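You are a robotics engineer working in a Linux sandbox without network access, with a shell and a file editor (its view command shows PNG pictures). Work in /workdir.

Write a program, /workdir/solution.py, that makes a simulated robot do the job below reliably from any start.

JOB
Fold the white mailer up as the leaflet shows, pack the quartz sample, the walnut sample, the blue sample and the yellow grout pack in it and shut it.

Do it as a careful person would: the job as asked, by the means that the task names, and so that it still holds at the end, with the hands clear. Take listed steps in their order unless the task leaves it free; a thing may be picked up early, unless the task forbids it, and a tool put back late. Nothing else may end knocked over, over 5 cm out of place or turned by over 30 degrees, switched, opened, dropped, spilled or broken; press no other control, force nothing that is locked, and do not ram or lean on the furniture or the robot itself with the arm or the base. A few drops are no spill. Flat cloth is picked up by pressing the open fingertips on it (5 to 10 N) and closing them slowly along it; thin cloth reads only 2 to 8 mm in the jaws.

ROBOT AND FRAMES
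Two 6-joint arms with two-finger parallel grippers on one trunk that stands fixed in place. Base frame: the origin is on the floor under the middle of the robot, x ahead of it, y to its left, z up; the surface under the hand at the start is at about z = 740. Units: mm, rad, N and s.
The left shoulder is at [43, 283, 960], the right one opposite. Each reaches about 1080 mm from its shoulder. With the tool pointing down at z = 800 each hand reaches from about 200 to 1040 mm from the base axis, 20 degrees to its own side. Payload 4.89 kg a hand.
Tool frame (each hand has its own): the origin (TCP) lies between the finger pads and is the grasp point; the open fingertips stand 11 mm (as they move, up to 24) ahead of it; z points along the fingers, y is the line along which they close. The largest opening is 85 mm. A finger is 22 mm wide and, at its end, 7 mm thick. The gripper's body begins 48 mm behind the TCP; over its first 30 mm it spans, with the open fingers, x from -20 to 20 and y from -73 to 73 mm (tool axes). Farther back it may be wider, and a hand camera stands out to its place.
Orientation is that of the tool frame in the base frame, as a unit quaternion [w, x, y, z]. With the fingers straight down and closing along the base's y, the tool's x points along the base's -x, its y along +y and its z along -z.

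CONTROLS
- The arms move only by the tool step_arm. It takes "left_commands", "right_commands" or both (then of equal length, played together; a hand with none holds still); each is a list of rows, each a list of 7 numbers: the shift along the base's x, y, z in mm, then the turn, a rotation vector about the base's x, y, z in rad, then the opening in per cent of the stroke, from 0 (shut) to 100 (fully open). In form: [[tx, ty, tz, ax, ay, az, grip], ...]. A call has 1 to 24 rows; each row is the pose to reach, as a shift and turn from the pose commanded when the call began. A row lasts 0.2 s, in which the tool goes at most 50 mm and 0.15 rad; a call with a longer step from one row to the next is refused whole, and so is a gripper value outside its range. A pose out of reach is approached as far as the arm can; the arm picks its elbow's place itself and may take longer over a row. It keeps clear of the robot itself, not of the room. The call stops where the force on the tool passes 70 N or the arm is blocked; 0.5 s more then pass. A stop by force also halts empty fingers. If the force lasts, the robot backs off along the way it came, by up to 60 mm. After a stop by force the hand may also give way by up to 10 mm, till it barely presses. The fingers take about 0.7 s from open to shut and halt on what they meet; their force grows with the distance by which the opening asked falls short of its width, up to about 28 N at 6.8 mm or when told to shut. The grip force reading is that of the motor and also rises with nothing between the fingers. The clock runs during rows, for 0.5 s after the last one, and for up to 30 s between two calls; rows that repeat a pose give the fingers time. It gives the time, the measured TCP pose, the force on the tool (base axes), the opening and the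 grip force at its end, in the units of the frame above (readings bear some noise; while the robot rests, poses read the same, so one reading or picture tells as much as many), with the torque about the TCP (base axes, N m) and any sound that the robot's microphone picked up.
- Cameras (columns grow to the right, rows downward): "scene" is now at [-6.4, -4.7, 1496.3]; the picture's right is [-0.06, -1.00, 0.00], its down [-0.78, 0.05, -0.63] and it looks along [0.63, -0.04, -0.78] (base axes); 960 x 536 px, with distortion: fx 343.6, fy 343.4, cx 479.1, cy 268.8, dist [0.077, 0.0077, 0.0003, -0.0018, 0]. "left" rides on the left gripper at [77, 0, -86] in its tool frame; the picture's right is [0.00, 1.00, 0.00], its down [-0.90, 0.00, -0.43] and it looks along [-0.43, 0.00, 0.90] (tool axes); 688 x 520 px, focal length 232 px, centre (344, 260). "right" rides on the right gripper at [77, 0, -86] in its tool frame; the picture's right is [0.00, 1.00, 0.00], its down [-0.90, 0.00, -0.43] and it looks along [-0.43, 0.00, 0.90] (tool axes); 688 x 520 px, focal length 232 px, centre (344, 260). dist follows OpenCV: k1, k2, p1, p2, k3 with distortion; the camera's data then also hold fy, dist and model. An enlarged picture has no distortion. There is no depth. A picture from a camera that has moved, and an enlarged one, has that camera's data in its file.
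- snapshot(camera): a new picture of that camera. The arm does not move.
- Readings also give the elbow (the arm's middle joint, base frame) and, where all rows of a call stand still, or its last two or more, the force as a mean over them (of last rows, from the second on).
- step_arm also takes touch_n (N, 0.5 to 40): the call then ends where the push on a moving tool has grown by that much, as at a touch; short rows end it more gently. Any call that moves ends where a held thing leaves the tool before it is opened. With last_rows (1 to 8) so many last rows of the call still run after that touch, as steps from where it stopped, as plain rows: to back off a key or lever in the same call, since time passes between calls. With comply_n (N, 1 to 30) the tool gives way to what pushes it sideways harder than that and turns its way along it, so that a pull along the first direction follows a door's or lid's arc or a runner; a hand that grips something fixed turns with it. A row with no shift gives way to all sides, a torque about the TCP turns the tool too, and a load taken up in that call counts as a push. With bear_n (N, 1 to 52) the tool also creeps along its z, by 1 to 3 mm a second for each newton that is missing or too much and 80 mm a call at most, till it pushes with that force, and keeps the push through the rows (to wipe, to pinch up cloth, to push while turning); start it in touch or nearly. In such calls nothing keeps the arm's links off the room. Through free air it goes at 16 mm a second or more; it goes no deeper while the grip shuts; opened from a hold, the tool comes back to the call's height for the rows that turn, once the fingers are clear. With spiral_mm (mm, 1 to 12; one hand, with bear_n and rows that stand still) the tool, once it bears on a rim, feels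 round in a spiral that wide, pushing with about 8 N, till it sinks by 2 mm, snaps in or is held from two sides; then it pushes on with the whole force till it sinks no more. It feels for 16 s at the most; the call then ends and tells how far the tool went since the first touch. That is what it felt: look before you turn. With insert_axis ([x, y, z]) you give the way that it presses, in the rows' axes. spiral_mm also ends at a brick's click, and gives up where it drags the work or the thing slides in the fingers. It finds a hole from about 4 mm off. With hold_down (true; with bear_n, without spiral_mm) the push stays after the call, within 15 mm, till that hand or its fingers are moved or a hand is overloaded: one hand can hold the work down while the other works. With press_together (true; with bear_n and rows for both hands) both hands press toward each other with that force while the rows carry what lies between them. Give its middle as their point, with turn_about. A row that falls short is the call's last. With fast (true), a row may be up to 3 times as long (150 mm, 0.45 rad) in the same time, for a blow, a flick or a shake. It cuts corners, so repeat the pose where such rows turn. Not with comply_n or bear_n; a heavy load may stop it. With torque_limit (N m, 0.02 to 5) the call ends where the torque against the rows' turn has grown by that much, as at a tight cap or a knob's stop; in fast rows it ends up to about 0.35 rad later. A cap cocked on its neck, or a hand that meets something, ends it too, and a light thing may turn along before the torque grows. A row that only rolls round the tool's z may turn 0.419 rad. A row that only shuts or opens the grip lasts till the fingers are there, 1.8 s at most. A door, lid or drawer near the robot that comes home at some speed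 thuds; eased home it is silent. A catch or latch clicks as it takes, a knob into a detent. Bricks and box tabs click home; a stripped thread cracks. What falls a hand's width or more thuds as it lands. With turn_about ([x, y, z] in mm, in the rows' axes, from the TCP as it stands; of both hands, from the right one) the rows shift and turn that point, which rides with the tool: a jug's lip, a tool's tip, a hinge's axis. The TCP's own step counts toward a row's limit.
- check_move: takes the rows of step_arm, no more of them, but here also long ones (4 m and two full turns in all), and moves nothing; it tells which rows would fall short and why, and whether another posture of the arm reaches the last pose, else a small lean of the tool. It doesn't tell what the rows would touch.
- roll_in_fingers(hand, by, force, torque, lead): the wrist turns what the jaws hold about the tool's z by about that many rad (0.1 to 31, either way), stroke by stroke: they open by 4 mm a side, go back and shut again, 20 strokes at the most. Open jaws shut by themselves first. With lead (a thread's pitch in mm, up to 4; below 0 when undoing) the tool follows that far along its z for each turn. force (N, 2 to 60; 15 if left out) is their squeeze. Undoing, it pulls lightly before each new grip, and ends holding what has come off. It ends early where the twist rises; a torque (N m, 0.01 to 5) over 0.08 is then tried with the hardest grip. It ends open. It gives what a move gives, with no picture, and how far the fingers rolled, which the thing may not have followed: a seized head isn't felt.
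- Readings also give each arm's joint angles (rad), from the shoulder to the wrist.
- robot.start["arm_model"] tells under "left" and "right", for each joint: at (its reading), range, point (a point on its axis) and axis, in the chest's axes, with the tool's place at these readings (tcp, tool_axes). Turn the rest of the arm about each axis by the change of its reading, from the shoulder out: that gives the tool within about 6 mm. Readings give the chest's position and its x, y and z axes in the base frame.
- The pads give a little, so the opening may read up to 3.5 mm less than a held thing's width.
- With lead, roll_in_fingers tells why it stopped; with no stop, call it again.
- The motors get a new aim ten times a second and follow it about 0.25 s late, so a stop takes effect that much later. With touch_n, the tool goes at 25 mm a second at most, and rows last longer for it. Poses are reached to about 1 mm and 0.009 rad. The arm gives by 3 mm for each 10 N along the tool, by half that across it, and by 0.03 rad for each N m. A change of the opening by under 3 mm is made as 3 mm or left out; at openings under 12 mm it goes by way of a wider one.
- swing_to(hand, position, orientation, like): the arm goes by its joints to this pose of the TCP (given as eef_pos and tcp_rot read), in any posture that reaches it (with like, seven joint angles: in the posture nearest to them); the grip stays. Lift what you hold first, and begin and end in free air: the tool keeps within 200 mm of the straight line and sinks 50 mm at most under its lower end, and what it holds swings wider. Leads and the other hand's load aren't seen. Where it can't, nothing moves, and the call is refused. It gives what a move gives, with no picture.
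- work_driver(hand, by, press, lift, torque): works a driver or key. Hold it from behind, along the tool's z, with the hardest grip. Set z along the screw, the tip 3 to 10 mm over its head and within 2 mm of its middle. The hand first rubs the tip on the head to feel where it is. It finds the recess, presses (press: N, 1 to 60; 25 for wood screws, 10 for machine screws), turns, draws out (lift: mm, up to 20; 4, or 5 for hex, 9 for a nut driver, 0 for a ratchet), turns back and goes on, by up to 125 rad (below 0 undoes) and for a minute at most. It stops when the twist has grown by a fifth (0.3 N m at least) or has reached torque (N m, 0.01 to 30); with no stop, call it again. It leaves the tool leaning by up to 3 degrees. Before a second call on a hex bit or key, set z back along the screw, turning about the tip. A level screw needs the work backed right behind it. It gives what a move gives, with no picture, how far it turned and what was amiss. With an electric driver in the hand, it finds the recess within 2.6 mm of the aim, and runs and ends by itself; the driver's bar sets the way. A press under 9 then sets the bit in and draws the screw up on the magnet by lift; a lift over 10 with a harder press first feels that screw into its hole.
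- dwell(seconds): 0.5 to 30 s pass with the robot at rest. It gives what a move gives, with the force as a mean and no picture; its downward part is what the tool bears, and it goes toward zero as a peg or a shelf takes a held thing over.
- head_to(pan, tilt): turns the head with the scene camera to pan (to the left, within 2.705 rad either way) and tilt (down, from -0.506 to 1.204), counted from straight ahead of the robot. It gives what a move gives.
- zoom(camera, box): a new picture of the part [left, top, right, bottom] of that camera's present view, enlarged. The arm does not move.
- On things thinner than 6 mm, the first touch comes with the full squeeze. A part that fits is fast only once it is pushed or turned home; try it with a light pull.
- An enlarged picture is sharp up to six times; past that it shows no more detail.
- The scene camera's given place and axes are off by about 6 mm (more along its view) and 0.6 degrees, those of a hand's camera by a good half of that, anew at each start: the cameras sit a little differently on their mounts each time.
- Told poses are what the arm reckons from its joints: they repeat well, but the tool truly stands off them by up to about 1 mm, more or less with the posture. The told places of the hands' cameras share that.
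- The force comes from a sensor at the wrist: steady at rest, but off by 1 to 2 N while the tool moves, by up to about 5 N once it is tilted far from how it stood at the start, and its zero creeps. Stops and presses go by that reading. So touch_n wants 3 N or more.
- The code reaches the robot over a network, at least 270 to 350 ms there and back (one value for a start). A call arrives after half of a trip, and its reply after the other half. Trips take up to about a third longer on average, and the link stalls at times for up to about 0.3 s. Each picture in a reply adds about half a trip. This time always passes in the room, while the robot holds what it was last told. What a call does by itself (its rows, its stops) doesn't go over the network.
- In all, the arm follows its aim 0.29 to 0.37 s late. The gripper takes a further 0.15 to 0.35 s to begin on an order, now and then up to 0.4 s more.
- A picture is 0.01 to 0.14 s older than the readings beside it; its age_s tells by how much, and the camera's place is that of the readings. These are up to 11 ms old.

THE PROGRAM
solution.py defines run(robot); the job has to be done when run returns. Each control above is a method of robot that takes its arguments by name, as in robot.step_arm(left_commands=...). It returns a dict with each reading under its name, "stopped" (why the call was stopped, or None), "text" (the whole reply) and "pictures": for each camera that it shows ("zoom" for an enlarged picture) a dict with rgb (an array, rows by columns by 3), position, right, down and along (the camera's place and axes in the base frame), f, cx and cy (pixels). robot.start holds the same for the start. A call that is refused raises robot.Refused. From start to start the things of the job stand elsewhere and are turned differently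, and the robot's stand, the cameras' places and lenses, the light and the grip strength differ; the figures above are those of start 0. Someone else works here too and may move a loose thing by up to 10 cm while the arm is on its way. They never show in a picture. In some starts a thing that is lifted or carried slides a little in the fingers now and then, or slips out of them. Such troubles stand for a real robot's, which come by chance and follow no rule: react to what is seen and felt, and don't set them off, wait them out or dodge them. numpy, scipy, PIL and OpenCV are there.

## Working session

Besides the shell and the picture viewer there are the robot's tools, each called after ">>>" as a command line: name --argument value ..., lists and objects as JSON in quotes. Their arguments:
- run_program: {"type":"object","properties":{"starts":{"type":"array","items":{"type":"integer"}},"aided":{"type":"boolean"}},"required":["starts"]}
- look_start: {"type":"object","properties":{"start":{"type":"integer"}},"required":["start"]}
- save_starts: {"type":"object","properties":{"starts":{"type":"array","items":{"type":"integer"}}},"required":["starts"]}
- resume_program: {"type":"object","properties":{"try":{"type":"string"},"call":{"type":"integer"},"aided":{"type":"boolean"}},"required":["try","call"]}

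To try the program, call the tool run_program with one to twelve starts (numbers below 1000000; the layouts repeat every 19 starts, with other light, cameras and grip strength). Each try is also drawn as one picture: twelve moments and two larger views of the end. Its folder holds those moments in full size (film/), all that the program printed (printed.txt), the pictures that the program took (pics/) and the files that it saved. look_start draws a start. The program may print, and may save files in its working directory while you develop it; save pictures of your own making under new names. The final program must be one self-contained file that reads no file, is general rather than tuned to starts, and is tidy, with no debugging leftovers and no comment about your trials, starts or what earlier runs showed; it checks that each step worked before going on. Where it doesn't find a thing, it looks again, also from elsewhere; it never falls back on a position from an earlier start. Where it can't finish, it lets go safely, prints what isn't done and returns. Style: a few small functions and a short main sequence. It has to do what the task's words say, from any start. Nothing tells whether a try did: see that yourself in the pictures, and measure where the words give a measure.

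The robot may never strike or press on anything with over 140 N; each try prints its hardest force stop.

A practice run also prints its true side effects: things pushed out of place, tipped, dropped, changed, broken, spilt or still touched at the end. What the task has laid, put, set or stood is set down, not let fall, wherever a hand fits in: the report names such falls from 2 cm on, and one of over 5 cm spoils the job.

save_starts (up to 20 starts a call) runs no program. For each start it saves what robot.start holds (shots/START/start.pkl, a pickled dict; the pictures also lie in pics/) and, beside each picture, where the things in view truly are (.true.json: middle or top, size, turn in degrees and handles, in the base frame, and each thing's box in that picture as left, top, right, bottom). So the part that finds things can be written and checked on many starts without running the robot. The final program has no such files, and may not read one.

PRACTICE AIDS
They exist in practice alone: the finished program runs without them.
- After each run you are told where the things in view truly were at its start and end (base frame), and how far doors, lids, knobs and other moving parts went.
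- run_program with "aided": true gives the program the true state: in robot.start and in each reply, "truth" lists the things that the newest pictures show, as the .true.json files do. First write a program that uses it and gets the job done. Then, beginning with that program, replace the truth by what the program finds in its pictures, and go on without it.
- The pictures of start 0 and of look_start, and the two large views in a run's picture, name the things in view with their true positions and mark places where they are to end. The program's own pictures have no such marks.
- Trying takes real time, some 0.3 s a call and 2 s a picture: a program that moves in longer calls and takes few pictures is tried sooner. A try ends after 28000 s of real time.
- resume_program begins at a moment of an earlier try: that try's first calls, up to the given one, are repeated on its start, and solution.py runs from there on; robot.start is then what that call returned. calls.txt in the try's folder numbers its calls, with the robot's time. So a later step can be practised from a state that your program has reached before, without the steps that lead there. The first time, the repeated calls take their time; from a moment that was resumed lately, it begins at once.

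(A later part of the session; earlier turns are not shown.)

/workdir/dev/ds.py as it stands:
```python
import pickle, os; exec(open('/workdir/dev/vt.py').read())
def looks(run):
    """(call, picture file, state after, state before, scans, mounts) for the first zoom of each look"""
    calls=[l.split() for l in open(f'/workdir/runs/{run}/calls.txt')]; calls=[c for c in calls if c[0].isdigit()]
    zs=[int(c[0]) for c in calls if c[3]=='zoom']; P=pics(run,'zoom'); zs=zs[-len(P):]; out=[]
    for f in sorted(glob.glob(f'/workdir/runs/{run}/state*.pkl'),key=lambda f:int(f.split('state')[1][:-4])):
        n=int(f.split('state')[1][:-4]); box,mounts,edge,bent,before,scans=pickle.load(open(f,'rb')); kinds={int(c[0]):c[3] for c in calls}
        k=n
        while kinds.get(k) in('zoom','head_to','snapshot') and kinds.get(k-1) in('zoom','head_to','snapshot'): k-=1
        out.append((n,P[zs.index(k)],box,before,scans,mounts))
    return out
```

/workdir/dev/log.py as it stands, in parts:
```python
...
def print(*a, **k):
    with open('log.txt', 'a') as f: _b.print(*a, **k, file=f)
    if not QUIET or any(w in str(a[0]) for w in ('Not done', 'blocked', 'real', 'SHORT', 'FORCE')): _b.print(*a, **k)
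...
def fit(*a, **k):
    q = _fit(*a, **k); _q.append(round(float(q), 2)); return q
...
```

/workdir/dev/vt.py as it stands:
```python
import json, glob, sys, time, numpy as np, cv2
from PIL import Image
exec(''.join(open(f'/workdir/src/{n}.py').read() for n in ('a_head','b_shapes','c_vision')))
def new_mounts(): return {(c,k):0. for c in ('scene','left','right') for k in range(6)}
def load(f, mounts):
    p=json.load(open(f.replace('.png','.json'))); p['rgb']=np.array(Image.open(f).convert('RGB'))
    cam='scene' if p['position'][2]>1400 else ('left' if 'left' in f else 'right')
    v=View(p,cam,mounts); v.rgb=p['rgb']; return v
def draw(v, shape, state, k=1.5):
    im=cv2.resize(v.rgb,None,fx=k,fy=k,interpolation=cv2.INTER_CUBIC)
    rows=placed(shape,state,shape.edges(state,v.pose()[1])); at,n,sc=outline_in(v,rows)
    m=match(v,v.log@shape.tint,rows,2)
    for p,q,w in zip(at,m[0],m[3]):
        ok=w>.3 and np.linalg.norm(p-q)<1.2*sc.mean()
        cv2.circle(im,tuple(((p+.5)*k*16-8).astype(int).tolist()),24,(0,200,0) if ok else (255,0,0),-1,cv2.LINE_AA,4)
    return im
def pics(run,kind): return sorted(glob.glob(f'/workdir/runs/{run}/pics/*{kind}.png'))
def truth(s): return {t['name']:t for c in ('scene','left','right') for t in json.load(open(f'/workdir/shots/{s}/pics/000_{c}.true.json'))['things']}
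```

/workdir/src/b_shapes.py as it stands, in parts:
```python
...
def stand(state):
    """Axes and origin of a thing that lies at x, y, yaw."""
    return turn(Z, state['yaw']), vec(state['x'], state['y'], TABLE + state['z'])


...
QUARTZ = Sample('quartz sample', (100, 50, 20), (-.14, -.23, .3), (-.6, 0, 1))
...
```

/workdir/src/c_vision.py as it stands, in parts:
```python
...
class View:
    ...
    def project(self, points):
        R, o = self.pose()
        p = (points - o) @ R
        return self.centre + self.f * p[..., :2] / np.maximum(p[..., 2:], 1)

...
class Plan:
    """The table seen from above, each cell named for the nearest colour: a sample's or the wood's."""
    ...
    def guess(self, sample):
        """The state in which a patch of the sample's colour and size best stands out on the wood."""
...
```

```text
truly, at the start (base frame, mm): white mailer middle [619.0, 35.0, 741.0], turned -84.0 degrees; quartz sample middle [554.0, 470.0, 750.0], turned 164.0 degrees; white mailer inside top [623.0, 36.0, 743.0], turned -84.0 degrees; walnut sample middle [667.0, 422.0, 749.0], turned -102.0 degrees; blue sample middle [557.0, -345.0, 749.0], turned 65.0 degrees; yellow grout pack middle [688.0, -289.0, 749.0], turned -49.0 degrees; white mailer right front ear middle [531.0, -109.0, 741.0], turned to -0.0 degrees (shut 90.0, open 0.0); white mailer left inner wall middle [595.0, 258.0, 741.0], turned to 0.0 degrees (shut 90.0, open 0.0); white mailer right wall top middle [638.0, -148.0, 741.0], turned to 0.0 degrees (shut 90.0, open 0.0); white mailer right outer wall middle [634.0, -109.0, 741.0], turned to -0.0 degrees (shut 90.0, open 0.0); white mailer right inner wall middle [642.0, -187.0, 741.0], turned to 0.0 degrees (shut 90.0, open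 0.0); white mailer left wall top middle [599.0, 219.0, 741.0], turned to 0.0 degrees (shut 90.0, open 0.0); white mailer left back ear middle [706.0, 180.0, 741.0], turned to 0.0 degrees (shut 90.0, open 0.0); white mailer left outer wall middle [604.0, 180.0, 741.0], turned to -0.0 degrees (shut 90.0, open 0.0); white mailer front wall middle [516.0, 25.0, 741.0], turned to 0.0 degrees (shut 90.0, open 0.0); white mailer left lid wing middle [810.0, 181.0, 741.0], turned to 0.0 degrees (shut 90.0, open 0.0)
truly, at the end (base frame, mm): white mailer middle [458.0, -3.0, 741.0], turned -88.0 degrees; quartz sample middle [554.0, 470.0, 750.0], turned 164.0 degrees; white mailer inside top [462.0, -3.0, 743.0], turned -88.0 degrees; walnut sample middle [667.0, 422.0, 749.0], turned -102.0 degrees; blue sample middle [557.0, -378.0, 749.0], turned 0.0 degrees; yellow grout pack middle [687.0, -378.0, 749.0], turned 0.0 degrees; white mailer right lid wing middle [534.0, -125.0, 880.0], turned to 0.0 degrees (shut 90.0, open 0.0); white mailer left lid wing middle [524.0, 124.0, 880.0], turned to 0.0 degrees (shut 90.0, open 0.0)
truly, parts that move: white mailer right front ear turns from 90 (shut) to 0 (open) degrees: -0 at the start, -27.9 to 151 on the way, 89.9 at the end; white mailer left inner wall turns from 90 (shut) to 0 (open) degrees: 0 at the start, 0 to 109 on the way, 95.3 at the end; white mailer right wall top turns from 90 (shut) to 0 (open) degrees: 0 at the start, 0 to 99.5 on the way, 90.2 at the end; white mailer right outer wall turns from 90 (shut) to 0 (open) degrees: -0 at the start, -0 to 90.3 on the way, 89.6 at the end; white mailer right inner wall turns from 90 (shut) to 0 (open) degrees: 0 at the start, 0 to 108.1 on the way, 89.2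 at the end; white mailer left wall top turns from 90 (shut) to 0 (open) degrees: 0 at the start, -0.3 to 91.8 on the way, 84.1 at the end; white mailer left back ear turns from 90 (shut) to 0 (open) degrees: 0 at the start, -23.7 to 145.9 on the way, 89.6 at the end; white mailer left outer wall turns from 90 (shut) to 0 (open) degrees: -0 at the start, -0 to 90.3 on the way, 89.6 at the end
Not done: the right wall did not lock.
real 1845

start 6: the program ran to its end; ended at 478 s after 159 calls; force stops 0; side effects: none; picture: runs/039_start6/film.png
truly, at the start (base frame, mm): white mailer middle [617.0, -96.0, 741.0], turned -60.0 degrees; quartz sample middle [522.0, 283.0, 750.0], turned 104.0 degrees; white mailer inside top [621.0, -94.0, 743.0], turned -60.0 degrees; walnut sample middle [643.0, 224.0, 749.0], turned -108.0 degrees; blue sample middle [478.0, -509.0, 749.0], turned -153.0 degrees; yellow grout pack middle [582.0, -374.0, 749.0], turned 99.0 degrees; white mailer right inner wall middle [731.0, -289.0, 741.0], turned to 0.0 degrees (shut 90.0, open 0.0); white mailer right front ear middle [598.0, -264.0, 741.0], turned to -0.0 degrees (shut 90.0, open 0.0); white mailer right wall top middle [711.0, -255.0, 741.0], turned to 0.0 degrees (shut 90.0, open 0.0); white mailer left back ear middle [636.0, 72.0, 741.0], turned to 0.0 degrees (shut 90.0, open 0.0); white mailer left inner wall middle [504.0, 98.0, 741.0], turned to 0.0 degrees (shut 90.0, open 0.0); white mailer right outer wall middle [691.0, -221.0, 741.0], turned to -0.0 degrees (shut 90.0, open 0.0); white mailer left lid wing middle [731.0, 116.0, 741.0], turned to 0.0 degrees (shut 90.0, open 0.0); white mailer left wall top middle [523.0, 64.0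, 741.0], turned to 0.0 degrees (shut 90.0, open 0.0); white mailer left outer wall middle [544.0, 29.0, 741.0], turned to -0.0 degrees (shut 90.0, open 0.0); white mailer right back ear middle [773.0, -160.0, 741.0], turned to 0.0 degrees (shut 90.0, open 0.0)
truly, at the end (base frame, mm): white mailer middle [402.0, -1.0, 741.0], turned -90.0 degrees; quartz sample middle [512.0, 379.0, 750.0], turned -180.0 degrees; white mailer inside top [406.0, -1.0, 743.0], turned -90.0 degrees; walnut sample middle [642.0, 379.0, 749.0], turned -180.0 degrees; blue sample middle [478.0, -509.0, 749.0], turned -153.0 degrees; yellow grout pack middle [588.0, -417.0, 749.0], turned -180.0 degrees; white mailer right lid wing middle [493.0, -125.0, 878.0], turned to 0.0 degrees (shut 90.0, open 0.0); white mailer left lid wing middle [491.0, 125.0, 878.0], turned to 0.0 degrees (shut 90.0, open 0.0); white mailer right inner wall middle [403.0, -225.0, 742.0], turned to 0.0 degrees (shut 90.0, open 0.0); white mailer left inner wall middle [400.0, 224.0, 742.0], turned to 0.3 degrees (shut 90.0, open 0.0)
truly, parts that move: white mailer right inner wall turns from 90 (shut) to 0 (open) degrees: 0 at the start, 0 to 0 on the way, 0 at the end; white mailer right front ear turns from 90 (shut) to 0 (open) degrees: -0 at the start, -30.1 to 144.2 on the way, 83.9 at the end; white mailer right wall top turns from 90 (shut) to 0 (open) degrees: 0 at the start, 0 to 0.1 on the way, 0.1 at the end; white mailer left back ear turns from 90 (shut) to 0 (open) degrees: 0 at the start, -25.3 to 0 on the way, -9.8 at the end; white mailer left inner wall turns from 90 (shut) to 0 (open) degrees: 0 at the start, 0 to 0.3 on the way, 0.3 at the end; white mailer right outer wall turns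 from 90 (shut) to 0 (open) degrees: -0 at the start, -0 to -0 on the way, -0 at the end; white mailer left lid wing turns from 90 (shut) to 0 (open) degrees: 0 at the start, 0 to 0 on the way, 0 at the end; white mailer left wall top turns from 90 (shut) to 0 (open) degrees: 0 at the start, -0.3 to 0.1 on the way, -0.3 at the end
  blocked: it is no longer there
  [47] blocked: stopped in row 12 (left hand): the held thing left the tool; the comma [-459.  154.   24.] 39.6
Not done: the right ear does not stay folded.
real 1286

start 7: the program ran to its end; ended at 489 s after 161 calls; force stops 0; side effects: none; picture: runs/039_start7/film.png
truly, at the start (base frame, mm): white mailer middle [590.0, -5.0, 741.0], turned -109.0 degrees; quartz sample middle [515.0, 307.0, 750.0], turned 68.0 degrees; white mailer inside top [594.0, -6.0, 743.0], turned -109.0 degrees; walnut sample middle [650.0, 315.0, 749.0], turned -90.0 degrees; blue sample middle [476.0, -389.0, 749.0], turned 62.0 degrees; yellow grout pack middle [638.0, -374.0, 749.0], turned -44.0 degrees; white mailer left front ear middle [539.0, 156.0, 741.0], turned to -0.0 degrees (shut 90.0, open 0.0); white mailer left wall top middle [651.0, 169.0, 741.0], turned to 0.0 degrees (shut 90.0, open 0.0); white mailer left outer wall middle [638.0, 132.0, 741.0], turned to -0.0 degrees (shut 90.0, open 0.0); white mailer right lid wing middle [742.0, -191.0, 741.0], turned to 0.0 degrees (shut 90.0, open 0.0); white mailer left inner wall middle [664.0, 206.0, 741.0], turned to 0.0 degrees (shut 90.0, open 0.0); white mailer front wall middle [493.0, 29.0, 741.0], turned to 0.0 degrees (shut 90.0, open 0.0); white mailer right back ear middle [641.0, -166.0, 741.0], turned to 0.0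 degrees (shut 90.0, open 0.0); white mailer right inner wall middle [516.0, -217.0, 741.0], turned to 0.0 degrees (shut 90.0, open 0.0); orange crew t-shirt middle [1007.0, -468.0, 784.0], its own corners (two of the hem, then the upper outer ends) [[913.0, -475.0, 743.0], [1017.0, -449.0, 742.0], [926.0, -596.0, 752.0], [938.0, -408.0, 741.0]], the middle of its top edge [1117.0, -500.0, 745.0], 12% lying open; white mailer right wall top middle [529.0, -179.0, 741.0], turned to 0.0 degrees (shut 90.0, open 0.0)
truly, at the end (base frame, mm): white mailer middle [402.0, -1.0, 741.0], turned -90.0 degrees; quartz sample middle [516.0, 378.0, 750.0], turned 0.0 degrees; white mailer inside top [406.0, -1.0, 743.0], turned -90.0 degrees; walnut sample middle [647.0, 378.0, 749.0], turned 0.0 degrees; blue sample middle [491.0, -384.0, 749.0], turned 0.0 degrees; yellow grout pack middle [637.0, -378.0, 749.0], turned 0.0 degrees; white mailer right lid wing middle [489.0, -127.0, 878.0], turned to 0.0 degrees (shut 90.0, open 0.0); white mailer left lid wing middle [491.0, 123.0, 878.0], turned to 0.0 degrees (shut 90.0, open 0.0); white mailer right inner wall middle [400.0, -225.0, 742.0], turned to -0.0 degrees (shut 90.0, open 0.0); white mailer left inner wall middle [403.0, 223.0, 742.0], turned to 0.2 degrees (shut 90.0, open 0.0)
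truly, parts that move: white mailer left front ear turns from 90 (shut) to 0 (open) degrees: -0 at the start, -27.9 to -0 on the way, -12.1 at the end; white mailer left wall top turns from 90 (shut) to 0 (open) degrees: 0 at the start, -0.3 to 0.1 on the way, -0.3 at the end; white mailer left outer wall turns from 90 (shut) to 0 (open) degrees: -0 at the start, -0 to 1.9 on the way, 0 at the end; white mailer right lid wing turns from 90 (shut) to 0 (open) degrees: 0 at the start, 0 to 0 on the way, 0 at the end; white mailer left inner wall turns from 90 (shut) to 0 (open) degrees: 0 at the start, 0 to 0.3 on the way, 0.2 at the end; white mailer front wall turns from 90 (shut) to 0 (open) degrees: 0 at the start, 0 to 146.9 on the way, 79.7 at the end; white mailer right back ear turns from 90 (shut) to 0 (open) degrees: 0 at the start, -26.5 to 146 on the way, 85.1 at the end; white mailer right inner wall turns from 90 (shut) to 0 (open) degrees: 0 at the start, 0 to 0 on the way, -0 at the end
  [108] FORCE left 30 at [-232.0, 25.0, -8.0]
Not done: the right ear does not stay folded.
real 1479

start 8: the program ran to its end; ended at 552 s after 177 calls; force stops 0; side effects: none; picture: runs/039_start8/film.png
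truly, at the start (base frame, mm): white mailer middle [574.0, -14.0, 741.0], turned -56.0 degrees; quartz sample middle [535.0, 418.0, 750.0], turned -125.0 degrees; white mailer inside top [578.0, -12.0, 743.0], turned -56.0 degrees; walnut sample middle [608.0, 314.0, 749.0], turned -172.0 degrees; blue sample middle [465.0, -325.0, 749.0], turned 75.0 degrees; yellow grout pack middle [610.0, -323.0, 749.0], turned -178.0 degrees; white mailer right inner wall middle [701.0, -199.0, 741.0], turned to 0.0 degrees (shut 90.0, open 0.0); white mailer right wall top middle [679.0, -167.0, 741.0], turned to 0.0 degrees (shut 90.0, open 0.0); white mailer left back ear middle [582.0, 155.0, 741.0], turned to 0.0 degrees (shut 90.0, open 0.0); white mailer right front ear middle [567.0, -183.0, 741.0], turned to -0.0 degrees (shut 90.0, open 0.0); white mailer right outer wall middle [656.0, -134.0, 741.0], turned to -0.0 degrees (shut 90.0, open 0.0); white mailer left lid wing middle [673.0, 205.0, 741.0], turned to 0.0 degrees (shut 90.0, open 0.0); white mailer left wall top middle [470.0, 138.0, 741.0], turned to 0.0 degrees (shut 90.0, open 0.0); white mailer left outer wall middle [492.0, 106.0, 741.0], turned to -0.0 degrees (shut 90.0, open 0.0); white mailer left inner wall middle [448.0, 171.0, 741.0], turned to 0.0 degrees (shut 90.0, open 0.0); white mailer back wall middle [660.0, 44.0, 741.0], turned to -0.0 degrees (shut 90.0, open 0.0)
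truly, at the end (base frame, mm): white mailer middle [403.0, -1.0, 741.0], turned -89.0 degrees; quartz sample middle [535.0, 418.0, 750.0], turned -125.0 degrees; white mailer inside top [407.0, -1.0, 743.0], turned -89.0 degrees; walnut sample middle [645.0, 378.0, 749.0], turned 180.0 degrees; blue sample middle [490.0, -390.0, 749.0], turned 0.0 degrees; yellow grout pack middle [697.0, -378.0, 749.0], turned -180.0 degrees; white mailer left lid wing middle [491.0, 125.0, 878.0], turned to 0.0 degrees (shut 90.0, open 0.0); white mailer right lid wing middle [495.0, -124.0, 878.0], turned to 0.0 degrees (shut 90.0, open 0.0); white mailer right inner wall middle [406.0, -225.0, 742.0], turned to -0.0 degrees (shut 90.0, open 0.0); white mailer left inner wall middle [399.0, 223.0, 742.0], turned to 0.3 degrees (shut 90.0, open 0.0)
truly, parts that move: white mailer right inner wall turns from 90 (shut) to 0 (open) degrees: 0 at the start, 0 to 0 on the way, -0 at the end; white mailer right wall top turns from 90 (shut) to 0 (open) degrees: 0 at the start, 0 to 0.1 on the way, 0.1 at the end; white mailer left back ear turns from 90 (shut) to 0 (open) degrees: 0 at the start, -24.6 to 145.5 on the way, 84.8 at the end; white mailer right front ear turns from 90 (shut) to 0 (open) degrees: -0 at the start, -27.9 to 146.8 on the way, 85.4 at the end; white mailer right outer wall turns from 90 (shut) to 0 (open) degrees: -0 at the start, -0 to 0.1 on the way, 0 at the end; white mailer left lid wing turns from 90 (shut) to 0 (open) degrees: 0 at the start, 0 to 0 on the way, 0 at the end; white mailer left wall top turns from 90 (shut) to 0 (open) degrees: 0 at the start, -0.3 to 0.1 on the way, -0.3 at the end; white mailer left outer wall turns from 90 (shut)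 to 0 (open) degrees: -0 at the start, -0.1 to 1.5 on the way, 0 at the end
  blocked: it is no longer there
  [103] FORCE left 31 at [-232.0, 25.0, -8.0]
Not done: the left ear does not stay folded.
real 1463

start 9: the program ran to its end; ended at 974 s after 308 calls; force stops 0; side effects: none; picture: runs/039_start9/film.png
truly, at the start (base frame, mm): white mailer middle [563.0, -85.0, 741.0], turned -90.0 degrees; quartz sample middle [493.0, 273.0, 750.0], turned 173.0 degrees; white mailer inside top [567.0, -85.0, 743.0], turned -90.0 degrees; walnut sample middle [645.0, 254.0, 749.0], turned -9.0 degrees; blue sample middle [500.0, -523.0, 749.0], turned -114.0 degrees; yellow grout pack middle [641.0, -453.0, 749.0], turned 64.0 degrees; white mailer right inner wall middle [564.0, -309.0, 741.0], turned to 0.0 degrees (shut 90.0, open 0.0); white mailer right wall top middle [564.0, -269.0, 741.0], turned to 0.0 degrees (shut 90.0, open 0.0); white mailer right outer wall middle [564.0, -230.0, 741.0], turned to -0.0 degrees (shut 90.0, open 0.0); white mailer right back ear middle [665.0, -219.0, 741.0], turned to 0.0 degrees (shut 90.0, open 0.0); white mailer right front ear middle [462.0, -220.0, 741.0], turned to -0.0 degrees (shut 90.0, open 0.0); white mailer right lid wing middle [769.0, -209.0, 741.0], turned to 0.0 degrees (shut 90.0, open 0.0); white mailer left outer wall middle [563.0, 60.0, 741.0], turned to -0.0 degrees (shut 90.0, open 0.0); white mailer left wall top middle [562.0, 100.0, 741.0], turned to 0.0 degrees (shut 90.0, open 0.0); white mailer left inner wall middle [562.0, 140.0, 741.0], turned to 0.0 degrees (shut 90.0, open 0.0); white mailer back wall middle [666.0, -84.0, 741.0], turned to -0.0 degrees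 (shut 90.0, open 0.0)
truly, at the end (base frame, mm): white mailer middle [558.0, 7.0, 741.0], turned -80.0 degrees; walnut sample middle [556.0, 41.0, 772.0], turned 11.0 degrees; yellow grout pack middle [569.0, -25.0, 770.0], turned 10.0 degrees; white mailer left wall top middle [539.0, 110.0, 815.0], turned to 87.1 degrees (shut 90.0, open 0.0)
truly, parts that move: white mailer right inner wall turns from 90 (shut) to 0 (open) degrees: 0 at the start, 0 to 107.1 on the way, 94.8 at the end; white mailer right wall top turns from 90 (shut) to 0 (open) degrees: 0 at the start, 0 to 98.9 on the way, 84.6 at the end; white mailer right outer wall turns from 90 (shut) to 0 (open) degrees: -0 at the start, -0 to 90.3 on the way, 89.7 at the end; white mailer right back ear turns from 90 (shut) to 0 (open) degrees: 0 at the start, -26.2 to 143.6 on the way, 89.6 at the end; white mailer right front ear turns from 90 (shut) to 0 (open) degrees: -0 at the start, -27.9 to 159.5 on the way, 89.6 at the end; white mailer right lid wing turns from 90 (shut) to 0 (open) degrees: 0 at the start, 0 to 157.5 on the way, 91.6 at the end; white mailer left outer wall turns from 90 (shut) to 0 (open) degrees: -0 at the start, -0 to 90.3 on the way, 89.6 at the end; white mailer left wall top turns from 90 (shut) to 0 (open) degrees: 0 at the start, -0.3 to 93.9 on the way, 87.1 at the end
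Not done: the lid does not stay shut.
real 2494

start 10: the program ran to its end; ended at 542 s after 171 calls; force stops 0; side effects: none; picture: runs/039_start10/film.png
truly, at the start (base frame, mm): white mailer middle [675.0, -125.0, 741.0], turned -112.0 degrees; quartz sample middle [571.0, 233.0, 750.0], turned -47.0 degrees; white mailer inside top [679.0, -127.0, 743.0], turned -112.0 degrees; walnut sample middle [704.0, 205.0, 749.0], turned -120.0 degrees; blue sample middle [637.0, -506.0, 749.0], turned -31.0 degrees; yellow grout pack middle [747.0, -470.0, 749.0], turned -92.0 degrees; white mailer right inner wall middle [592.0, -333.0, 741.0], turned to 0.0 degrees (shut 90.0, open 0.0); white mailer right wall top middle [606.0, -297.0, 741.0], turned to 0.0 degrees (shut 90.0, open 0.0); white mailer right front ear middle [530.0, -213.0, 741.0], turned to -0.0 degrees (shut 90.0, open 0.0); white mailer right outer wall middle [621.0, -260.0, 741.0], turned to -0.0 degrees (shut 90.0, open 0.0); white mailer right back ear middle [719.0, -289.0, 741.0], turned to 0.0 degrees (shut 90.0, open 0.0); white mailer left front ear middle [631.0, 38.0, 741.0], turned to -0.0 degrees (shut 90.0, open 0.0); white mailer front wall middle [580.0, -87.0, 741.0], turned to 0.0 degrees (shut 90.0, open 0.0); white mailer left outer wall middle [729.0, 9.0, 741.0], turned to -0.0 degrees (shut 90.0, open 0.0); white mailer left wall top middle [744.0, 46.0, 741.0], turned to 0.0 degrees (shut 90.0, open 0.0); white mailer left inner wall middle [759.0, 83.0, 741.0], turned to 0.0 degrees (shut 90.0, open 0.0)
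truly, at the end (base frame, mm): white mailer middle [503.0, -1.0, 741.0], turned -91.0 degrees; quartz sample middle [588.0, 378.0, 750.0], turned 0.0 degrees; white mailer inside top [507.0, -1.0, 743.0], turned -91.0 degrees; walnut sample middle [713.0, 378.0, 749.0], turned 180.0 degrees; blue sample middle [637.0, -506.0, 749.0], turned -31.0 degrees; yellow grout pack middle [747.0, -470.0, 749.0], turned -92.0 degrees; white mailer right lid wing middle [574.0, -126.0, 880.0], turned to 0.0 degrees (shut 90.0, open 0.0); white mailer left lid wing middle [576.0, 123.0, 880.0], turned to 0.0 degrees (shut 90.0, open 0.0); white mailer right inner wall middle [501.0, -225.0, 742.0], turned to -0.0 degrees (shut 90.0, open 0.0); white mailer right wall top middle [502.0, -186.0, 742.0], turned to 0.1 degrees (shut 90.0, open 0.0)
truly, parts that move: white mailer right inner wall turns from 90 (shut) to 0 (open) degrees: 0 at the start, 0 to 0 on the way, -0 at the end; white mailer right wall top turns from 90 (shut) to 0 (open) degrees: 0 at the start, 0 to 0.1 on the way, 0.1 at the end; white mailer right front ear turns from 90 (shut) to 0 (open) degrees: -0 at the start, -26.9 to 144.4 on the way, 83.8 at the end; white mailer right outer wall turns from 90 (shut) to 0 (open) degrees: -0 at the start, -0 to 0.1 on the way, 0 at the end; white mailer right back ear turns from 90 (shut) to 0 (open) degrees: 0 at the start, -22.2 to 144.5 on the way, 83.8 at the end; white mailer left front ear turns from 90 (shut) to 0 (open) degrees: -0 at the start, -26.9 to 146.4 on the way, 89.6 at the end; white mailer front wall turns from 90 (shut) to 0 (open) degrees: 0 at the start, 0 to 146.4 on the way, 87.9 at the end; white mailer left outer wall turns from 90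 (shut) to 0 (open) degrees: -0 at the start, -0.2 to 90.3 on the way, 89.6 at the end
Not done: the left wall did not lock.
real 1514

start 11: the program ran to its end; ended at 576 s after 185 calls; force stops 0; side effects: none; picture: runs/039_start11/film.png
truly, at the start (base frame, mm): white mailer middle [588.0, -12.0, 741.0], turned -74.0 degrees; quartz sample middle [517.0, 412.0, 750.0], turned 94.0 degrees; white mailer inside top [592.0, -11.0, 743.0], turned -74.0 degrees; walnut sample middle [652.0, 298.0, 749.0], turned 8.0 degrees; blue sample middle [620.0, -416.0, 749.0], turned -23.0 degrees; yellow grout pack middle [665.0, -315.0, 749.0], turned -26.0 degrees; white mailer left inner wall middle [525.0, 203.0, 741.0], turned to 0.0 degrees (shut 90.0, open 0.0); white mailer right front ear middle [528.0, -170.0, 741.0], turned to -0.0 degrees (shut 90.0, open 0.0); white mailer right inner wall middle [650.0, -227.0, 741.0], turned to 0.0 degrees (shut 90.0, open 0.0); white mailer right wall top middle [640.0, -189.0, 741.0], turned to 0.0 degrees (shut 90.0, open 0.0); white mailer left wall top middle [536.0, 166.0, 741.0], turned to 0.0 degrees (shut 90.0, open 0.0); white mailer right outer wall middle [628.0, -151.0, 741.0], turned to -0.0 degrees (shut 90.0, open 0.0); white mailer left outer wall middle [547.0, 127.0, 741.0], turned to -0.0 degrees (shut 90.0, open 0.0); white mailer left back ear middle [648.0, 146.0, 741.0], turned to 0.0 degrees (shut 90.0, open 0.0); white mailer left front ear middle [453.0, 89.0, 741.0], turned to -0.0 degrees (shut 90.0, open 0.0); white mailer right back ear middle [723.0, -113.0, 741.0], turned to 0.0 degrees (shut 90.0, open 0.0)
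truly, at the end (base frame, mm): white mailer middle [455.0, -1.0, 741.0], turned -89.0 degrees; quartz sample middle [517.0, 412.0, 750.0], turned 94.0 degrees; white mailer inside top [459.0, -1.0, 743.0], turned -89.0 degrees; walnut sample middle [724.0, 378.0, 749.0], turned 0.0 degrees; blue sample middle [620.0, -416.0, 749.0], turned -23.0 degrees; yellow grout pack middle [750.0, -378.0, 749.0], turned 0.0 degrees; white mailer left lid wing middle [523.0, 125.0, 880.0], turned to 0.0 degrees (shut 90.0, open 0.0); white mailer right lid wing middle [529.0, -124.0, 880.0], turned to 0.0 degrees (shut 90.0, open 0.0); white mailer right inner wall middle [460.0, -225.0, 742.0], turned to -0.0 degrees (shut 90.0, open 0.0); white mailer right wall top middle [459.0, -186.0, 742.0], turned to 0.1 degrees (shut 90.0, open 0.0)
truly, parts that move: white mailer left inner wall turns from 90 (shut) to 0 (open) degrees: 0 at the start, 0 to 109.9 on the way, 92.2 at the end; white mailer right front ear turns from 90 (shut) to 0 (open) degrees: -0 at the start, -27.9 to 146.3 on the way, 85.2 at the end; white mailer right inner wall turns from 90 (shut) to 0 (open) degrees: 0 at the start, 0 to 0 on the way, -0 at the end; white mailer right wall top turns from 90 (shut) to 0 (open) degrees: 0 at the start, 0 to 0.1 on the way, 0.1 at the end; white mailer left wall top turns from 90 (shut) to 0 (open) degrees: 0 at the start, -0.3 to 92.7 on the way, 87.3 at the end; white mailer right outer wall turns from 90 (shut) to 0 (open) degrees: -0 at the start, -0 to -0 on the way, 0 at the end; white mailer left outer wall turns from 90 (shut) to 0 (open) degrees: -0 at the start, -0 to 90.3 on the way, 89.6 at the end; white mailer left back ear turns from 90 (shut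) to 0 (open) degrees: 0 at the start, -23.6 to 147.3 on the way, 89.6 at the end
  blocked: it is not in the fingers
  [95] FORCE left 35 at [-232.0, 25.0, -8.0]
Not done: the left wall did not lock.
real 1648

start 12: the program ran to its end; ended at 856 s after 282 calls; force stops 0; side effects: none; picture: runs/039_start12/film.png
truly, at the start (base frame, mm): white mailer middle [689.0, 62.0, 741.0], turned -70.0 degrees; quartz sample middle [616.0, 412.0, 750.0], turned -137.0 degrees; white mailer inside top [693.0, 64.0, 743.0], turned -70.0 degrees; walnut sample middle [721.0, 419.0, 749.0], turned -98.0 degrees; blue sample middle [597.0, -299.0, 749.0], turned 153.0 degrees; yellow grout pack middle [726.0, -287.0, 749.0], turned 112.0 degrees; white mailer right front ear middle [641.0, -100.0, 741.0], turned to -0.0 degrees (shut 90.0, open 0.0); white mailer left inner wall middle [611.0, 272.0, 741.0], turned to 0.0 degrees (shut 90.0, open 0.0); white mailer left wall top middle [625.0, 236.0, 741.0], turned to 0.0 degrees (shut 90.0, open 0.0); white mailer right wall top middle [754.0, -111.0, 741.0], turned to 0.0 degrees (shut 90.0, open 0.0); white mailer right inner wall middle [767.0, -148.0, 741.0], turned to 0.0 degrees (shut 90.0, open 0.0); white mailer right outer wall middle [740.0, -74.0, 741.0], turned to -0.0 degrees (shut 90.0, open 0.0); white mailer left outer wall middle [639.0, 198.0, 741.0], turned to -0.0 degrees (shut 90.0, open 0.0); white mailer front wall middle [593.0, 27.0, 741.0], turned to 0.0 degrees (shut 90.0, open 0.0); white mailer left front ear middle [547.0, 154.0, 741.0], turned to -0.0 degrees (shut 90.0, open 0.0); white mailer left back ear middle [738.0, 224.0, 741.0], turned to 0.0 degrees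 (shut 90.0, open 0.0)
truly, at the end (base frame, mm): white mailer middle [578.0, 2.0, 741.0], turned -87.0 degrees; walnut sample middle [585.0, 35.0, 772.0], turned -178.0 degrees
truly, parts that move: white mailer right front ear turns from 90 (shut) to 0 (open) degrees: -0 at the start, -27.9 to 148.4 on the way, 89.6 at the end; white mailer left inner wall turns from 90 (shut) to 0 (open) degrees: 0 at the start, 0 to 109.4 on the way, 95.6 at the end; white mailer left wall top turns from 90 (shut) to 0 (open) degrees: 0 at the start, -0.3 to 92.1 on the way, 83.8 at the end; white mailer right wall top turns from 90 (shut) to 0 (open) degrees: 0 at the start, 0 to 99.7 on the way, 88.8 at the end; white mailer right inner wall turns from 90 (shut) to 0 (open) degrees: 0 at the start, 0 to 108.8 on the way, 90.6 at the end; white mailer right outer wall turns from 90 (shut) to 0 (open) degrees: -0 at the start, -0 to 90.3 on the way, 89.6 at the end; white mailer left outer wall turns from 90 (shut) to 0 (open) degrees: -0 at the start, -0 to 90.3 on the way, 89.7 at the end; white mailer front wall turns from 90 (shut) to 0 (open) degrees: 0 at the start, 0 to 147.1 on the way, 89.3 at the end
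real 2235

start 14: the program ran to its end; ended at 581 s after 188 calls; force stops 0; side effects: none; picture: runs/039_start14/film.png
truly, at the start (base frame, mm): white mailer middle [703.0, 12.0, 741.0], turned -103.0 degrees; quartz sample middle [618.0, 391.0, 750.0], turned 19.0 degrees; white mailer inside top [707.0, 11.0, 743.0], turned -103.0 degrees; walnut sample middle [780.0, 336.0, 749.0], turned 36.0 degrees; blue sample middle [620.0, -335.0, 749.0], turned -5.0 degrees; yellow grout pack middle [756.0, -356.0, 749.0], turned -53.0 degrees; white mailer right inner wall middle [653.0, -207.0, 741.0], turned to 0.0 degrees (shut 90.0, open 0.0); white mailer right wall top middle [662.0, -169.0, 741.0], turned to 0.0 degrees (shut 90.0, open 0.0); white mailer right outer wall middle [671.0, -130.0, 741.0], turned to -0.0 degrees (shut 90.0, open 0.0); white mailer left front ear middle [634.0, 166.0, 741.0], turned to -0.0 degrees (shut 90.0, open 0.0); white mailer right back ear middle [772.0, -143.0, 741.0], turned to 0.0 degrees (shut 90.0, open 0.0); white mailer left inner wall middle [753.0, 230.0, 741.0], turned to 0.0 degrees (shut 90.0, open 0.0); white mailer left wall top middle [744.0, 192.0, 741.0], turned to 0.0 degrees (shut 90.0, open 0.0); white mailer right front ear middle [574.0, -97.0, 741.0], turned to -0.0 degrees (shut 90.0, open 0.0); white mailer right lid wing middle [875.0, -155.0, 741.0], turned to 0.0 degrees (shut 90.0, open 0.0); white mailer left outer wall middle [735.0, 153.0, 741.0], turned to -0.0 degrees (shut 90.0, open 0.0)
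truly, at the end (base frame, mm): white mailer middle [557.0, 0.0, 741.0], turned -89.0 degrees; quartz sample middle [618.0, 391.0, 750.0], turned 19.0 degrees; white mailer inside top [561.0, 0.0, 743.0], turned -89.0 degrees; walnut sample middle [780.0, 378.0, 749.0], turned 0.0 degrees; blue sample middle [640.0, -378.0, 749.0], turned 0.0 degrees; yellow grout pack middle [758.0, -378.0, 749.0], turned 0.0 degrees; white mailer left lid wing middle [625.0, 126.0, 880.0], turned to 0.0 degrees (shut 90.0, open 0.0); white mailer right inner wall middle [562.0, -224.0, 742.0], turned to -0.0 degrees (shut 90.0, open 0.0); white mailer right lid wing middle [630.0, -123.0, 880.0], turned to 0.0 degrees (shut 90.0, open 0.0); white mailer right wall top middle [561.0, -185.0, 742.0], turned to 0.1 degrees (shut 90.0, open 0.0)
truly, parts that move: white mailer right inner wall turns from 90 (shut) to 0 (open) degrees: 0 at the start, 0 to 0 on the way, -0 at the end; white mailer right wall top turns from 90 (shut) to 0 (open) degrees: 0 at the start, 0 to 0.1 on the way, 0.1 at the end; white mailer right outer wall turns from 90 (shut) to 0 (open) degrees: -0 at the start, -0 to 0.1 on the way, 0 at the end; white mailer left front ear turns from 90 (shut) to 0 (open) degrees: -0 at the start, -27.9 to 143 on the way, 89.6 at the end; white mailer right back ear turns from 90 (shut) to 0 (open) degrees: 0 at the start, -24.8 to 146.1 on the way, 84.9 at the end; white mailer left inner wall turns from 90 (shut) to 0 (open) degrees: 0 at the start, 0 to 109.5 on the way, 98.6 at the end; white mailer left wall top turns from 90 (shut) to 0 (open) degrees: 0 at the start, -0.3 to 91 on the way, 80.8 at the end; white mailer right front ear turns from 90 (shut) to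 0 (open) degrees: -0 at the start, -27.9 to 151.6 on the way, 88.3 at the end
Not done: the left wall did not lock.
real 1770
```

```bash
cd /workdir; for s in 0 3 5 10 11 14 1 12; do echo "== $s"; sed -n '/fold_ear -1 -1/,/slide_box/p' runs/039_start$s/log.txt | cut -c1-150 | grep -v '^real\|Not done'; done
```

```text
== 0
> fold_ear -1 -1 [141] 450s (460.7,0.1,-86.9) err(3,-2) F=81 B=80 Lfe=85 [0.59, 0.73]
> stand_walls
[154] 495s (460.7,0.4,-86.9) err(3,-2) F=85 B=86 [0.62, 0.7]
> fold_side -1
  [162] STOP in row 3 (left hand): the held thing left the tool; the commanded pose is now the measured one
  [164] STOP in row 5 (left hand): the held thing left the tool; the commanded pose is now the measured one
  [167] heard click, click
== 3
> fold_ear -1 -1 [151] 457s (451.3,-0.1,-89.8) err(-1,1) F=81 B=82 Lfe=84 [0.72, 0.73]
> stand_walls
[164] 502s (451.3,0.0,-89.7) err(-1,0) F=84 B=85 [0.51, 0.74]
> fold_side -1
  [183] heard click, click
== 5
> fold_ear -1 -1 [133] 426s (458.3,-0.4,-87.3) err(2,1) F=82 B=80 Lfe=84 [0.64, 0.76]
> stand_walls
[146] 471s (458.5,-0.0,-87.5) err(3,-0) F=85 B=85 [0.6, 0.72]
> fold_side -1
  [155] STOP in row 5 (left hand): the held thing left the tool; the commanded pose is now the measured one
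  [161] heard click, click
[169] 543s (460.8,-3.5,-87.8) err(4,1) F=86 B=89 [0.44, 0.7]
> fold_side 1
  [180] heard click, click
== 10
> fold_ear -1 -1 [134] 424s (502.2,-0.2,-90.4) err(0,-1) F=81 B=80 Lfe=86 [0.66, 0.69]
> stand_walls
[147] 468s (502.2,0.1,-90.3) err(0,-1) F=85 B=85 [0.49, 0.67]
> fold_side -1
  [166] heard click, click
== 11
> fold_ear -1 -1 [147] 452s (454.9,-0.6,-88.6) err(2,-2) F=81 B=81 Lfe=85 [0.68, 0.71]
> stand_walls
[160] 496s (455.3,-0.5,-88.6) err(1,-2) F=85 B=86 [0.66, 0.71]
> fold_side -1
  [168] STOP in row 3 (left hand): the held thing left the tool; the commanded pose is now the measured one
  [178] heard click, click
== 14
> fold_ear -1 -1 [151] 459s (556.6,1.5,-88.3) err(2,0) F=81 B=81 Lfe=83 [0.67, 0.77]
> stand_walls
[164] 505s (556.8,1.4,-88.7) err(2,0) F=85 B=86 [0.69, 0.71]
> fold_side -1
  [183] heard click, click
== 1
> fold_ear -1 -1 [161] 491s (415.7,1.0,-83.8) err(4,1) F=82 B=81 Lfe=83 [0.58, 0.72]
> stand_walls
[174] 535s (416.6,1.4,-84.2) err(4,0) F=85 B=86 [0.72, 0.73]
> fold_side -1
  [186] heard click, click
[194] 600s (417.9,2.5,-84.3) err(5,2) F=86 B=89 [0.44, 0.71]
> fold_side 1
  [197] STOP in row 14 (right hand): the force on the tool passed its limit at 70 N (the readings are from after th
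  blocked: stopped in row 14 (right hand): the force on the tool passed
== 12
> fold_ear -1 -1 [135] 416s (505.9,-0.7,-88.3) err(1,-1) F=81 B=80 Lfe=82 [0.72, 0.79]
> stand_walls
[148] 459s (506.6,-0.4,-88.4) err(2,-0) F=85 B=85 [0.59, 0.72]
> fold_side -1
  [164] heard click, click
[172] 528s (507.5,-3.5,-88.4) err(1,-0) F=87 B=88 [0.48, 0.77]
> fold_side 1
  [184] heard click, click
[192] 589s (508.0,-2.5,-88.2) err(1,-0) F=89 B=90 [0.64, 0.74]
> slide_box 570
```

```bash
cd /workdir; for s in 6 7 8; do echo "== $s"; cut -c1-170 runs/039_start$s/log.txt | grep -v '^real\|Not done\|^> fold_f\|^> raise\|^> fold_b'; done; echo == 9; sed -n '/fold_ear 1 1/,$p' runs/039_start9/log.txt | cut -c1-170
```

```text
== 6
> make_room
> pick yellow grout pack
  [23] down w 43.9>43.9 touch True z 4.8
> pick quartz sample
  blocked: it is no longer there
> pick walnut sample
  [38] down w 50.0>50.0 touch True z 4.0
> pick quartz sample
  [47] STOP in row 12 (left hand): the held thing left the tool; the commanded pose is now the measured one
  [47] blocked: stopped in row 12 (left hand): the held thing left the tool; the comma [-459.  154.   24.] 39.6
> pick quartz sample
  [57] down w 50.0>50.0 touch True z 4.0
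> drag 498 0 [67] 150s (498.4,-4.0,-88.9) err(-1,-1) [0.89, 0.89]
[77] 191s (500.0,-4.3,-88.4) err(-0,-1) F=85 Lfe=-13 Rfe=-14 [0.76, 0.82]
> drag 400 22 [83] 209s (402.7,-0.8,-89.6) err(1,-2) [0.74, 0.75]
> make_room
[104] 281s (403.3,-0.9,-89.6) err(1,-2) B=71 Lbe=-2 Rbe=0 [0.5, 0.7]
[115] 325s (401.9,-0.9,-89.9) err(2,-2) B=85 Lbe=-10 Rbe=-9 [0.54, 0.65]
> fold_ear 1 1 [126] 363s (401.5,-1.4,-90.0) err(1,-1) F=44 B=81 Rbe=85 [0.66, 0.67]
> fold_ear 1 -1 [137] 400s (402.7,-1.3,-89.5) err(1,-1) F=43 B=81 Rfe=-8 [0.64, 0.72]
> fold_ear 1 -1 [148] 438s (403.0,-1.7,-89.5) err(1,-2) F=43 B=81 Rfe=-9 [0.64, 0.72]
> fold_ear 1 -1 [159] 477s (403.2,-2.1,-89.6) err(1,-1) F=42 B=81 Rfe=-12 [0.66, 0.71]
== 7
> make_room
> pick blue sample
  [23] down w 49.9>49.9 touch True z 4.3
> pick yellow grout pack
  [33] down w 44.0>44.0 touch True z 4.8
> pick walnut sample
  [43] down w 49.9>49.9 touch True z 4.2
> pick quartz sample
  [53] down w 49.9>49.9 touch True z 4.0
> drag 498 0 [63] 145s (507.3,1.9,-93.7) err(-1,1) [0.98, 0.96]
> drag 498 0 [69] 160s (501.8,0.7,-91.4) err(-0,1) [0.94, 0.96]
[79] 201s (504.5,0.1,-90.7) err(-1,1) F=84 Lfe=-11 Rfe=-11 [0.74, 0.84]
> drag 400 22 [85] 220s (402.8,0.3,-90.2) err(1,0) [0.77, 0.78]
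> make_room
[106] 292s (403.9,0.4,-89.9) err(1,0) B=71 Lbe=0 Rbe=0 [0.62, 0.75]
  [108] FORCE left 30 at [-232.0, 25.0, -8.0]
[117] 336s (402.1,0.7,-90.3) err(1,1) B=86 Lbe=-10 Rbe=-10 [0.65, 0.72]
> fold_ear 1 1 [128] 374s (402.0,0.1,-90.3) err(1,1) F=46 B=82 Rbe=86 [0.69, 0.74]
> fold_ear 1 -1 [139] 412s (402.2,-0.1,-90.3) err(0,1) F=46 B=81 Rfe=0 [0.75, 0.84]
> fold_ear 1 -1 [150] 450s (402.4,-0.3,-90.3) err(0,1) F=46 B=81 Rfe=0 [0.77, 0.79]
> fold_ear 1 -1 [161] 489s (402.5,-0.5,-90.4) err(1,0) F=45 B=81 Rfe=0 [0.76, 0.83]
== 8
> make_room
> pick blue sample
  [23] down w 49.9>49.9 touch True z 4.2
> pick yellow grout pack
  blocked: it is no longer there
> pick yellow grout pack
  [38] down w 43.5>43.5 touch True z 2.5
> pick walnut sample
  [48] down w 49.9>49.9 touch True z 3.8
> drag 498 0 [58] 127s (510.5,-4.2,-84.9) err(-1,1) [0.94, 0.93]
> drag 498 0 [64] 142s (501.8,-0.9,-88.8) err(-0,1) [0.93, 0.93]
[74] 183s (504.3,-1.1,-88.1) err(0,1) F=85 Lfe=-12 Rfe=-12 [0.73, 0.82]
> drag 400 22 [80] 202s (403.0,0.1,-89.8) err(1,1) [0.78, 0.78]
> make_room
[101] 276s (403.3,-0.3,-89.4) err(1,1) B=71 Lbe=-2 Rbe=0 [0.54, 0.75]
  [103] FORCE left 31 at [-232.0, 25.0, -8.0]
[111] 320s (401.8,-0.1,-89.8) err(2,1) B=85 Lbe=-8 Rbe=-8 [0.52, 0.68]
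> fold_ear 1 1 [122] 357s (401.2,-0.5,-90.0) err(1,0) F=45 B=82 Rbe=86 [0.67, 0.75]
> fold_ear 1 -1 [133] 396s (402.8,-0.7,-89.4) err(2,0) F=44 B=81 Rfe=91 [0.63, 0.73]
> fold_ear -1 1 [144] 434s (402.8,-0.4,-89.3) err(1,1) F=45 B=81 Lbe=85 [0.73, 0.74]
> fold_ear -1 -1 [155] 472s (403.2,-0.1,-89.3) err(1,1) F=44 B=81 Lfe=-2 [0.73, 0.78]
> fold_ear -1 -1 [166] 512s (403.6,0.0,-89.3) err(1,1) F=44 B=80 Lfe=-1 [0.66, 0.79]
> fold_ear -1 -1 [177] 551s (403.7,-0.1,-89.2) err(1,1) F=44 B=80 Lfe=-4 [0.72, 0.8]
== 9
> fold_ear 1 1 [101] 309s (400.8,-0.0,-90.3) err(1,-2) F=45 B=81 Rbe=84 [0.68, 0.78]
> fold_ear 1 -1 [112] 349s (408.1,0.4,-85.6) err(1,-2) F=78 B=81 Rfe=94 [0.62, 0.74]
> fold_ear -1 1 [123] 387s (408.1,0.5,-85.6) err(1,-1) F=78 B=81 Lbe=85 [0.72, 0.73]
> fold_ear -1 -1 [134] 427s (408.5,0.7,-85.7) err(1,-1) F=81 B=81 Lfe=85 [0.6, 0.74]
> stand_walls
[147] 472s (408.7,1.0,-85.6) err(1,-2) F=85 B=86 [0.7, 0.73]
> fold_side -1
  [163] heard click, click
[171] 548s (410.9,-1.7,-85.8) err(2,-2) F=87 B=89 [0.43, 0.72]
> fold_side 1
  [182] STOP in row 3 (left hand): the held thing left the tool; the commanded pose is now the measured one
  [184] heard click, click
[192] 614s (414.3,0.4,-84.9) err(3,-2) F=87 B=90 [0.42, 0.69]
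> slide_box 560
  [195] STOP in row 7 (right hand): the held thing left the tool; the commanded pose is now the measured one
[199] 638s (562.5,4.5,-82.0) err(1,-1) [0.62, 0.82]
> pick quartz sample
  [207] down w 50.0>50.0 touch True z 4.5
[210] 664s (562.7,4.6,-82.1) err(2,-1) q[-31, -10, 13] [0.82, 0.82]
> pick walnut sample
  [218] down w 50.0>50.0 touch True z 4.6
[221] 690s (562.6,4.6,-82.0) err(2,-1) q[-31, -9, 13] w[-32, 8, 32] [0.78, 0.78]
> pick blue sample
  [230] down w 50.0>50.0 touch True z 4.8
[233] 720s (562.6,5.2,-82.0) err(2,-2) q[-35, -10, 13] w[-35, 7, 32] b[32, 5, 12] [0.78, 0.8]
> pick yellow grout pack
  [242] down w 44.0>44.0 touch True z 4.7
[245] 748s (562.4,5.2,-82.1) err(1,-2) q[-34, -10, 13] w[-35, 8, 32] b[32, 5, 12] y[32, 7, 30] [0.77, 0.78]
> fold_wing -1 [255] 784s (559.5,3.8,-81.7) err(2,-2) Lwing=94/93 [0.6, 0.71]
> fold_wing 1 [265] 822s (558.4,4.5,-82.1) err(2,-2) Rwing=92/92 [0.67, 0.67]
> bend_tuck
[273] 849s (577.1,7.1,-82.3) err(1,-2) tuck=42 [0.66, 0.64]
> shut_lid
[284] 892s (569.9,6.6,-82.1) err(1,-1) q[-34, -14, 13] w[-35, 4, 32] b[32, 3, 12] y[32, 5, 30] [0.71, 0.79]
> shut_lid
[285] 892s (570.0,6.7,-82.1) err(1,-1) lid=51 [0.54, 0.69]
[296] 933s (564.9,6.5,-80.9) err(1,-0) q[-33, -14, 13] w[-35, 4, 32] b[32, 3, 12] y[32, 5, 30] [0.88, 0.8]
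> shut_lid
[297] 933s (564.9,6.6,-80.9) err(1,-0) lid=51 [0.63, 0.67]
[308] 973s (558.9,6.2,-79.7) err(1,-1) q[-34, -14, 13] w[-35, 3, 32] b[33, 3, 12] y[32, 4, 30] [0.8, 0.8]
Not done: the lid does not stay shut.
real 2494
```

```bash
cd /workdir; sed -n '165,188p' runs/039_start3/calls.txt | awk '{printf "%s:%s ",$1,$2}'; echo; sed -n '155,180p' runs/039_start0/calls.txt | awk '{printf "%s:%s ",$1,$2}'; echo; sed -n '149,172p' runs/039_start12/calls.txt | awk '{printf "%s:%s ",$1,$2}'; echo; grep -h "q\[" runs/039_start12/log.txt | cut -c1-140; ls runs/039_start9/pics | grep 'left.png\|right.png' | tr '\n' ' '; grep -n 'pick\|down w' runs/039_start9/log.txt | head -8
```

```text
165:508.1 166:510.1 167:513.6 168:519.3 169:521.8 170:524.9 171:530.6 172:532.1 173:534.0 174:537.2 175:538.7 176:542.2 177:543.6 178:547.3 179:548.9 180:552.1 181:553.6 182:556.7 183:558.4 184:563.2 185:565.1 186:568.0 187:570.5 188:575.5 
155:502.1 156:504.2 157:507.8 158:513.6 159:516.3 160:519.6 161:525.5 162:527.7 163:529.0 164:531.5 165:533.4 166:536.6 167:538.2 168:541.9 169:543.5 170:547.2 171:548.8 172:552.5 173:554.1 174:557.5 175:559.3 176:564.3 177:566.4 178:569.6 179:572.3 180:578.0 
149:465.3 150:467.2 151:470.7 152:476.4 153:478.9 154:482.0 155:487.7 156:489.2 157:491.1 158:494.1 159:495.7 160:498.7 161:500.1 162:503.3 163:504.8 164:507.9 165:509.4 166:511.9 167:513.5 168:518.4 169:520.3 170:526.0 171:528.5 172:528.8 
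[209] 634s (572.5,-1.3,-88.1) err(3,-1) q[-31, 10, 13] [0.82, 0.79]
[221] 662s (572.7,-1.2,-88.1) err(4,-1) q[-31, 9, 13] w[-32, 8, 32] [0.79, 0.76]
[232] 688s (572.4,1.4,-88.1) err(3,-2) q[-33, 9, 13] w[-34, 9, 32] b[32, 4, 12] [0.79, 0.76]
[243] 713s (572.4,1.6,-88.1) err(3,-1) q[-33, 9, 13] w[-34, 9, 32] b[32, 4, 12] y[32, 6, 30] [0.77, 0.74]
[282] 855s (580.6,0.2,-87.1) err(3,-2) q[-35, 6, 13] w[-35, 6, 32] b[31, 1, 12] y[31, 3, 30] [0.68, 0.72]
000_left.png 000_right.png 009_left.png 010_right.png 014_left.png 015_right.png 023_left.png 036_left.png 248_left.png 260_left.png 272_right.png 284_right.png 2:> pick quartz sample
3:  [23] down w 50.0>50.0 touch True z 4.0
4:> pick walnut sample
5:  [33] down w 50.0>50.0 touch True z 2.0
32:> pick quartz sample
33:  [207] down w 50.0>50.0 touch True z 4.5
35:> pick walnut sample
36:  [218] down w 50.0>50.0 touch True z 4.6
```

```bash
cd /workdir; ls runs/039_start9/pics | sed -n '/^24[0-9]_.*png/p' | tr '\n' ' '; cat > dev/t13.py <<'E'
exec(open('/workdir/dev/ds.py').read())
run='039_start9'; box,m,edge=pickle.load(open(f'runs/{run}/state199.pkl','rb'))[:3]; box=defaultdict(float,box)
hand=f'runs/{run}/pics/248_left.png'; z=[f for f in pics(run,'zoom') if f.split('/')[-1]<'248'][-1]
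v=load(z,m); plan=Plan(v,defaultdict(float,edge),box); sc,st=plan.guess(QUARTZ); print(sc,dict(st)); print(fit([v],QUARTZ,st,{'x':15,'y':15,'yaw':10},(12,9,6,4,3)),dict(st))
a=draw(v,QUARTZ,st,3); c=(v.project(stand(st)[1])*3).astype(int); a=a[c[1]-200:c[1]+200,max(c[0]-250,0):c[0]+250]
h=load(hand,m); b0=draw(h,QUARTZ,st,2); print(fit([h],QUARTZ,st,{'x':10,'y':10,'yaw':6},(9,6,4,3,2)),dict(st)); b=draw(h,QUARTZ,st,2)
Image.fromarray(np.hstack([a,b0[300:700,440:940],b[300:700,440:940]])).save('/tmp/a.png')
E
python3 dev/t13.py
```

```text
245_zoom.png 246_zoom.png 248_left.png 1.0 {'x': np.float64(495.0963795824713), 'y': np.float64(378.0), 'yaw': 0}
0.7857142857142857 {'x': np.float64(500.0379319532545), 'y': np.float64(374.12256991967143), 'yaw': np.float64(0.11517970713903192), 'z': 0.0}
0.75 {'x': np.float64(505.4806686810377), 'y': np.float64(378.48761720874893), 'yaw': np.float64(-0.11573590307385313), 'z': 0.0}
```

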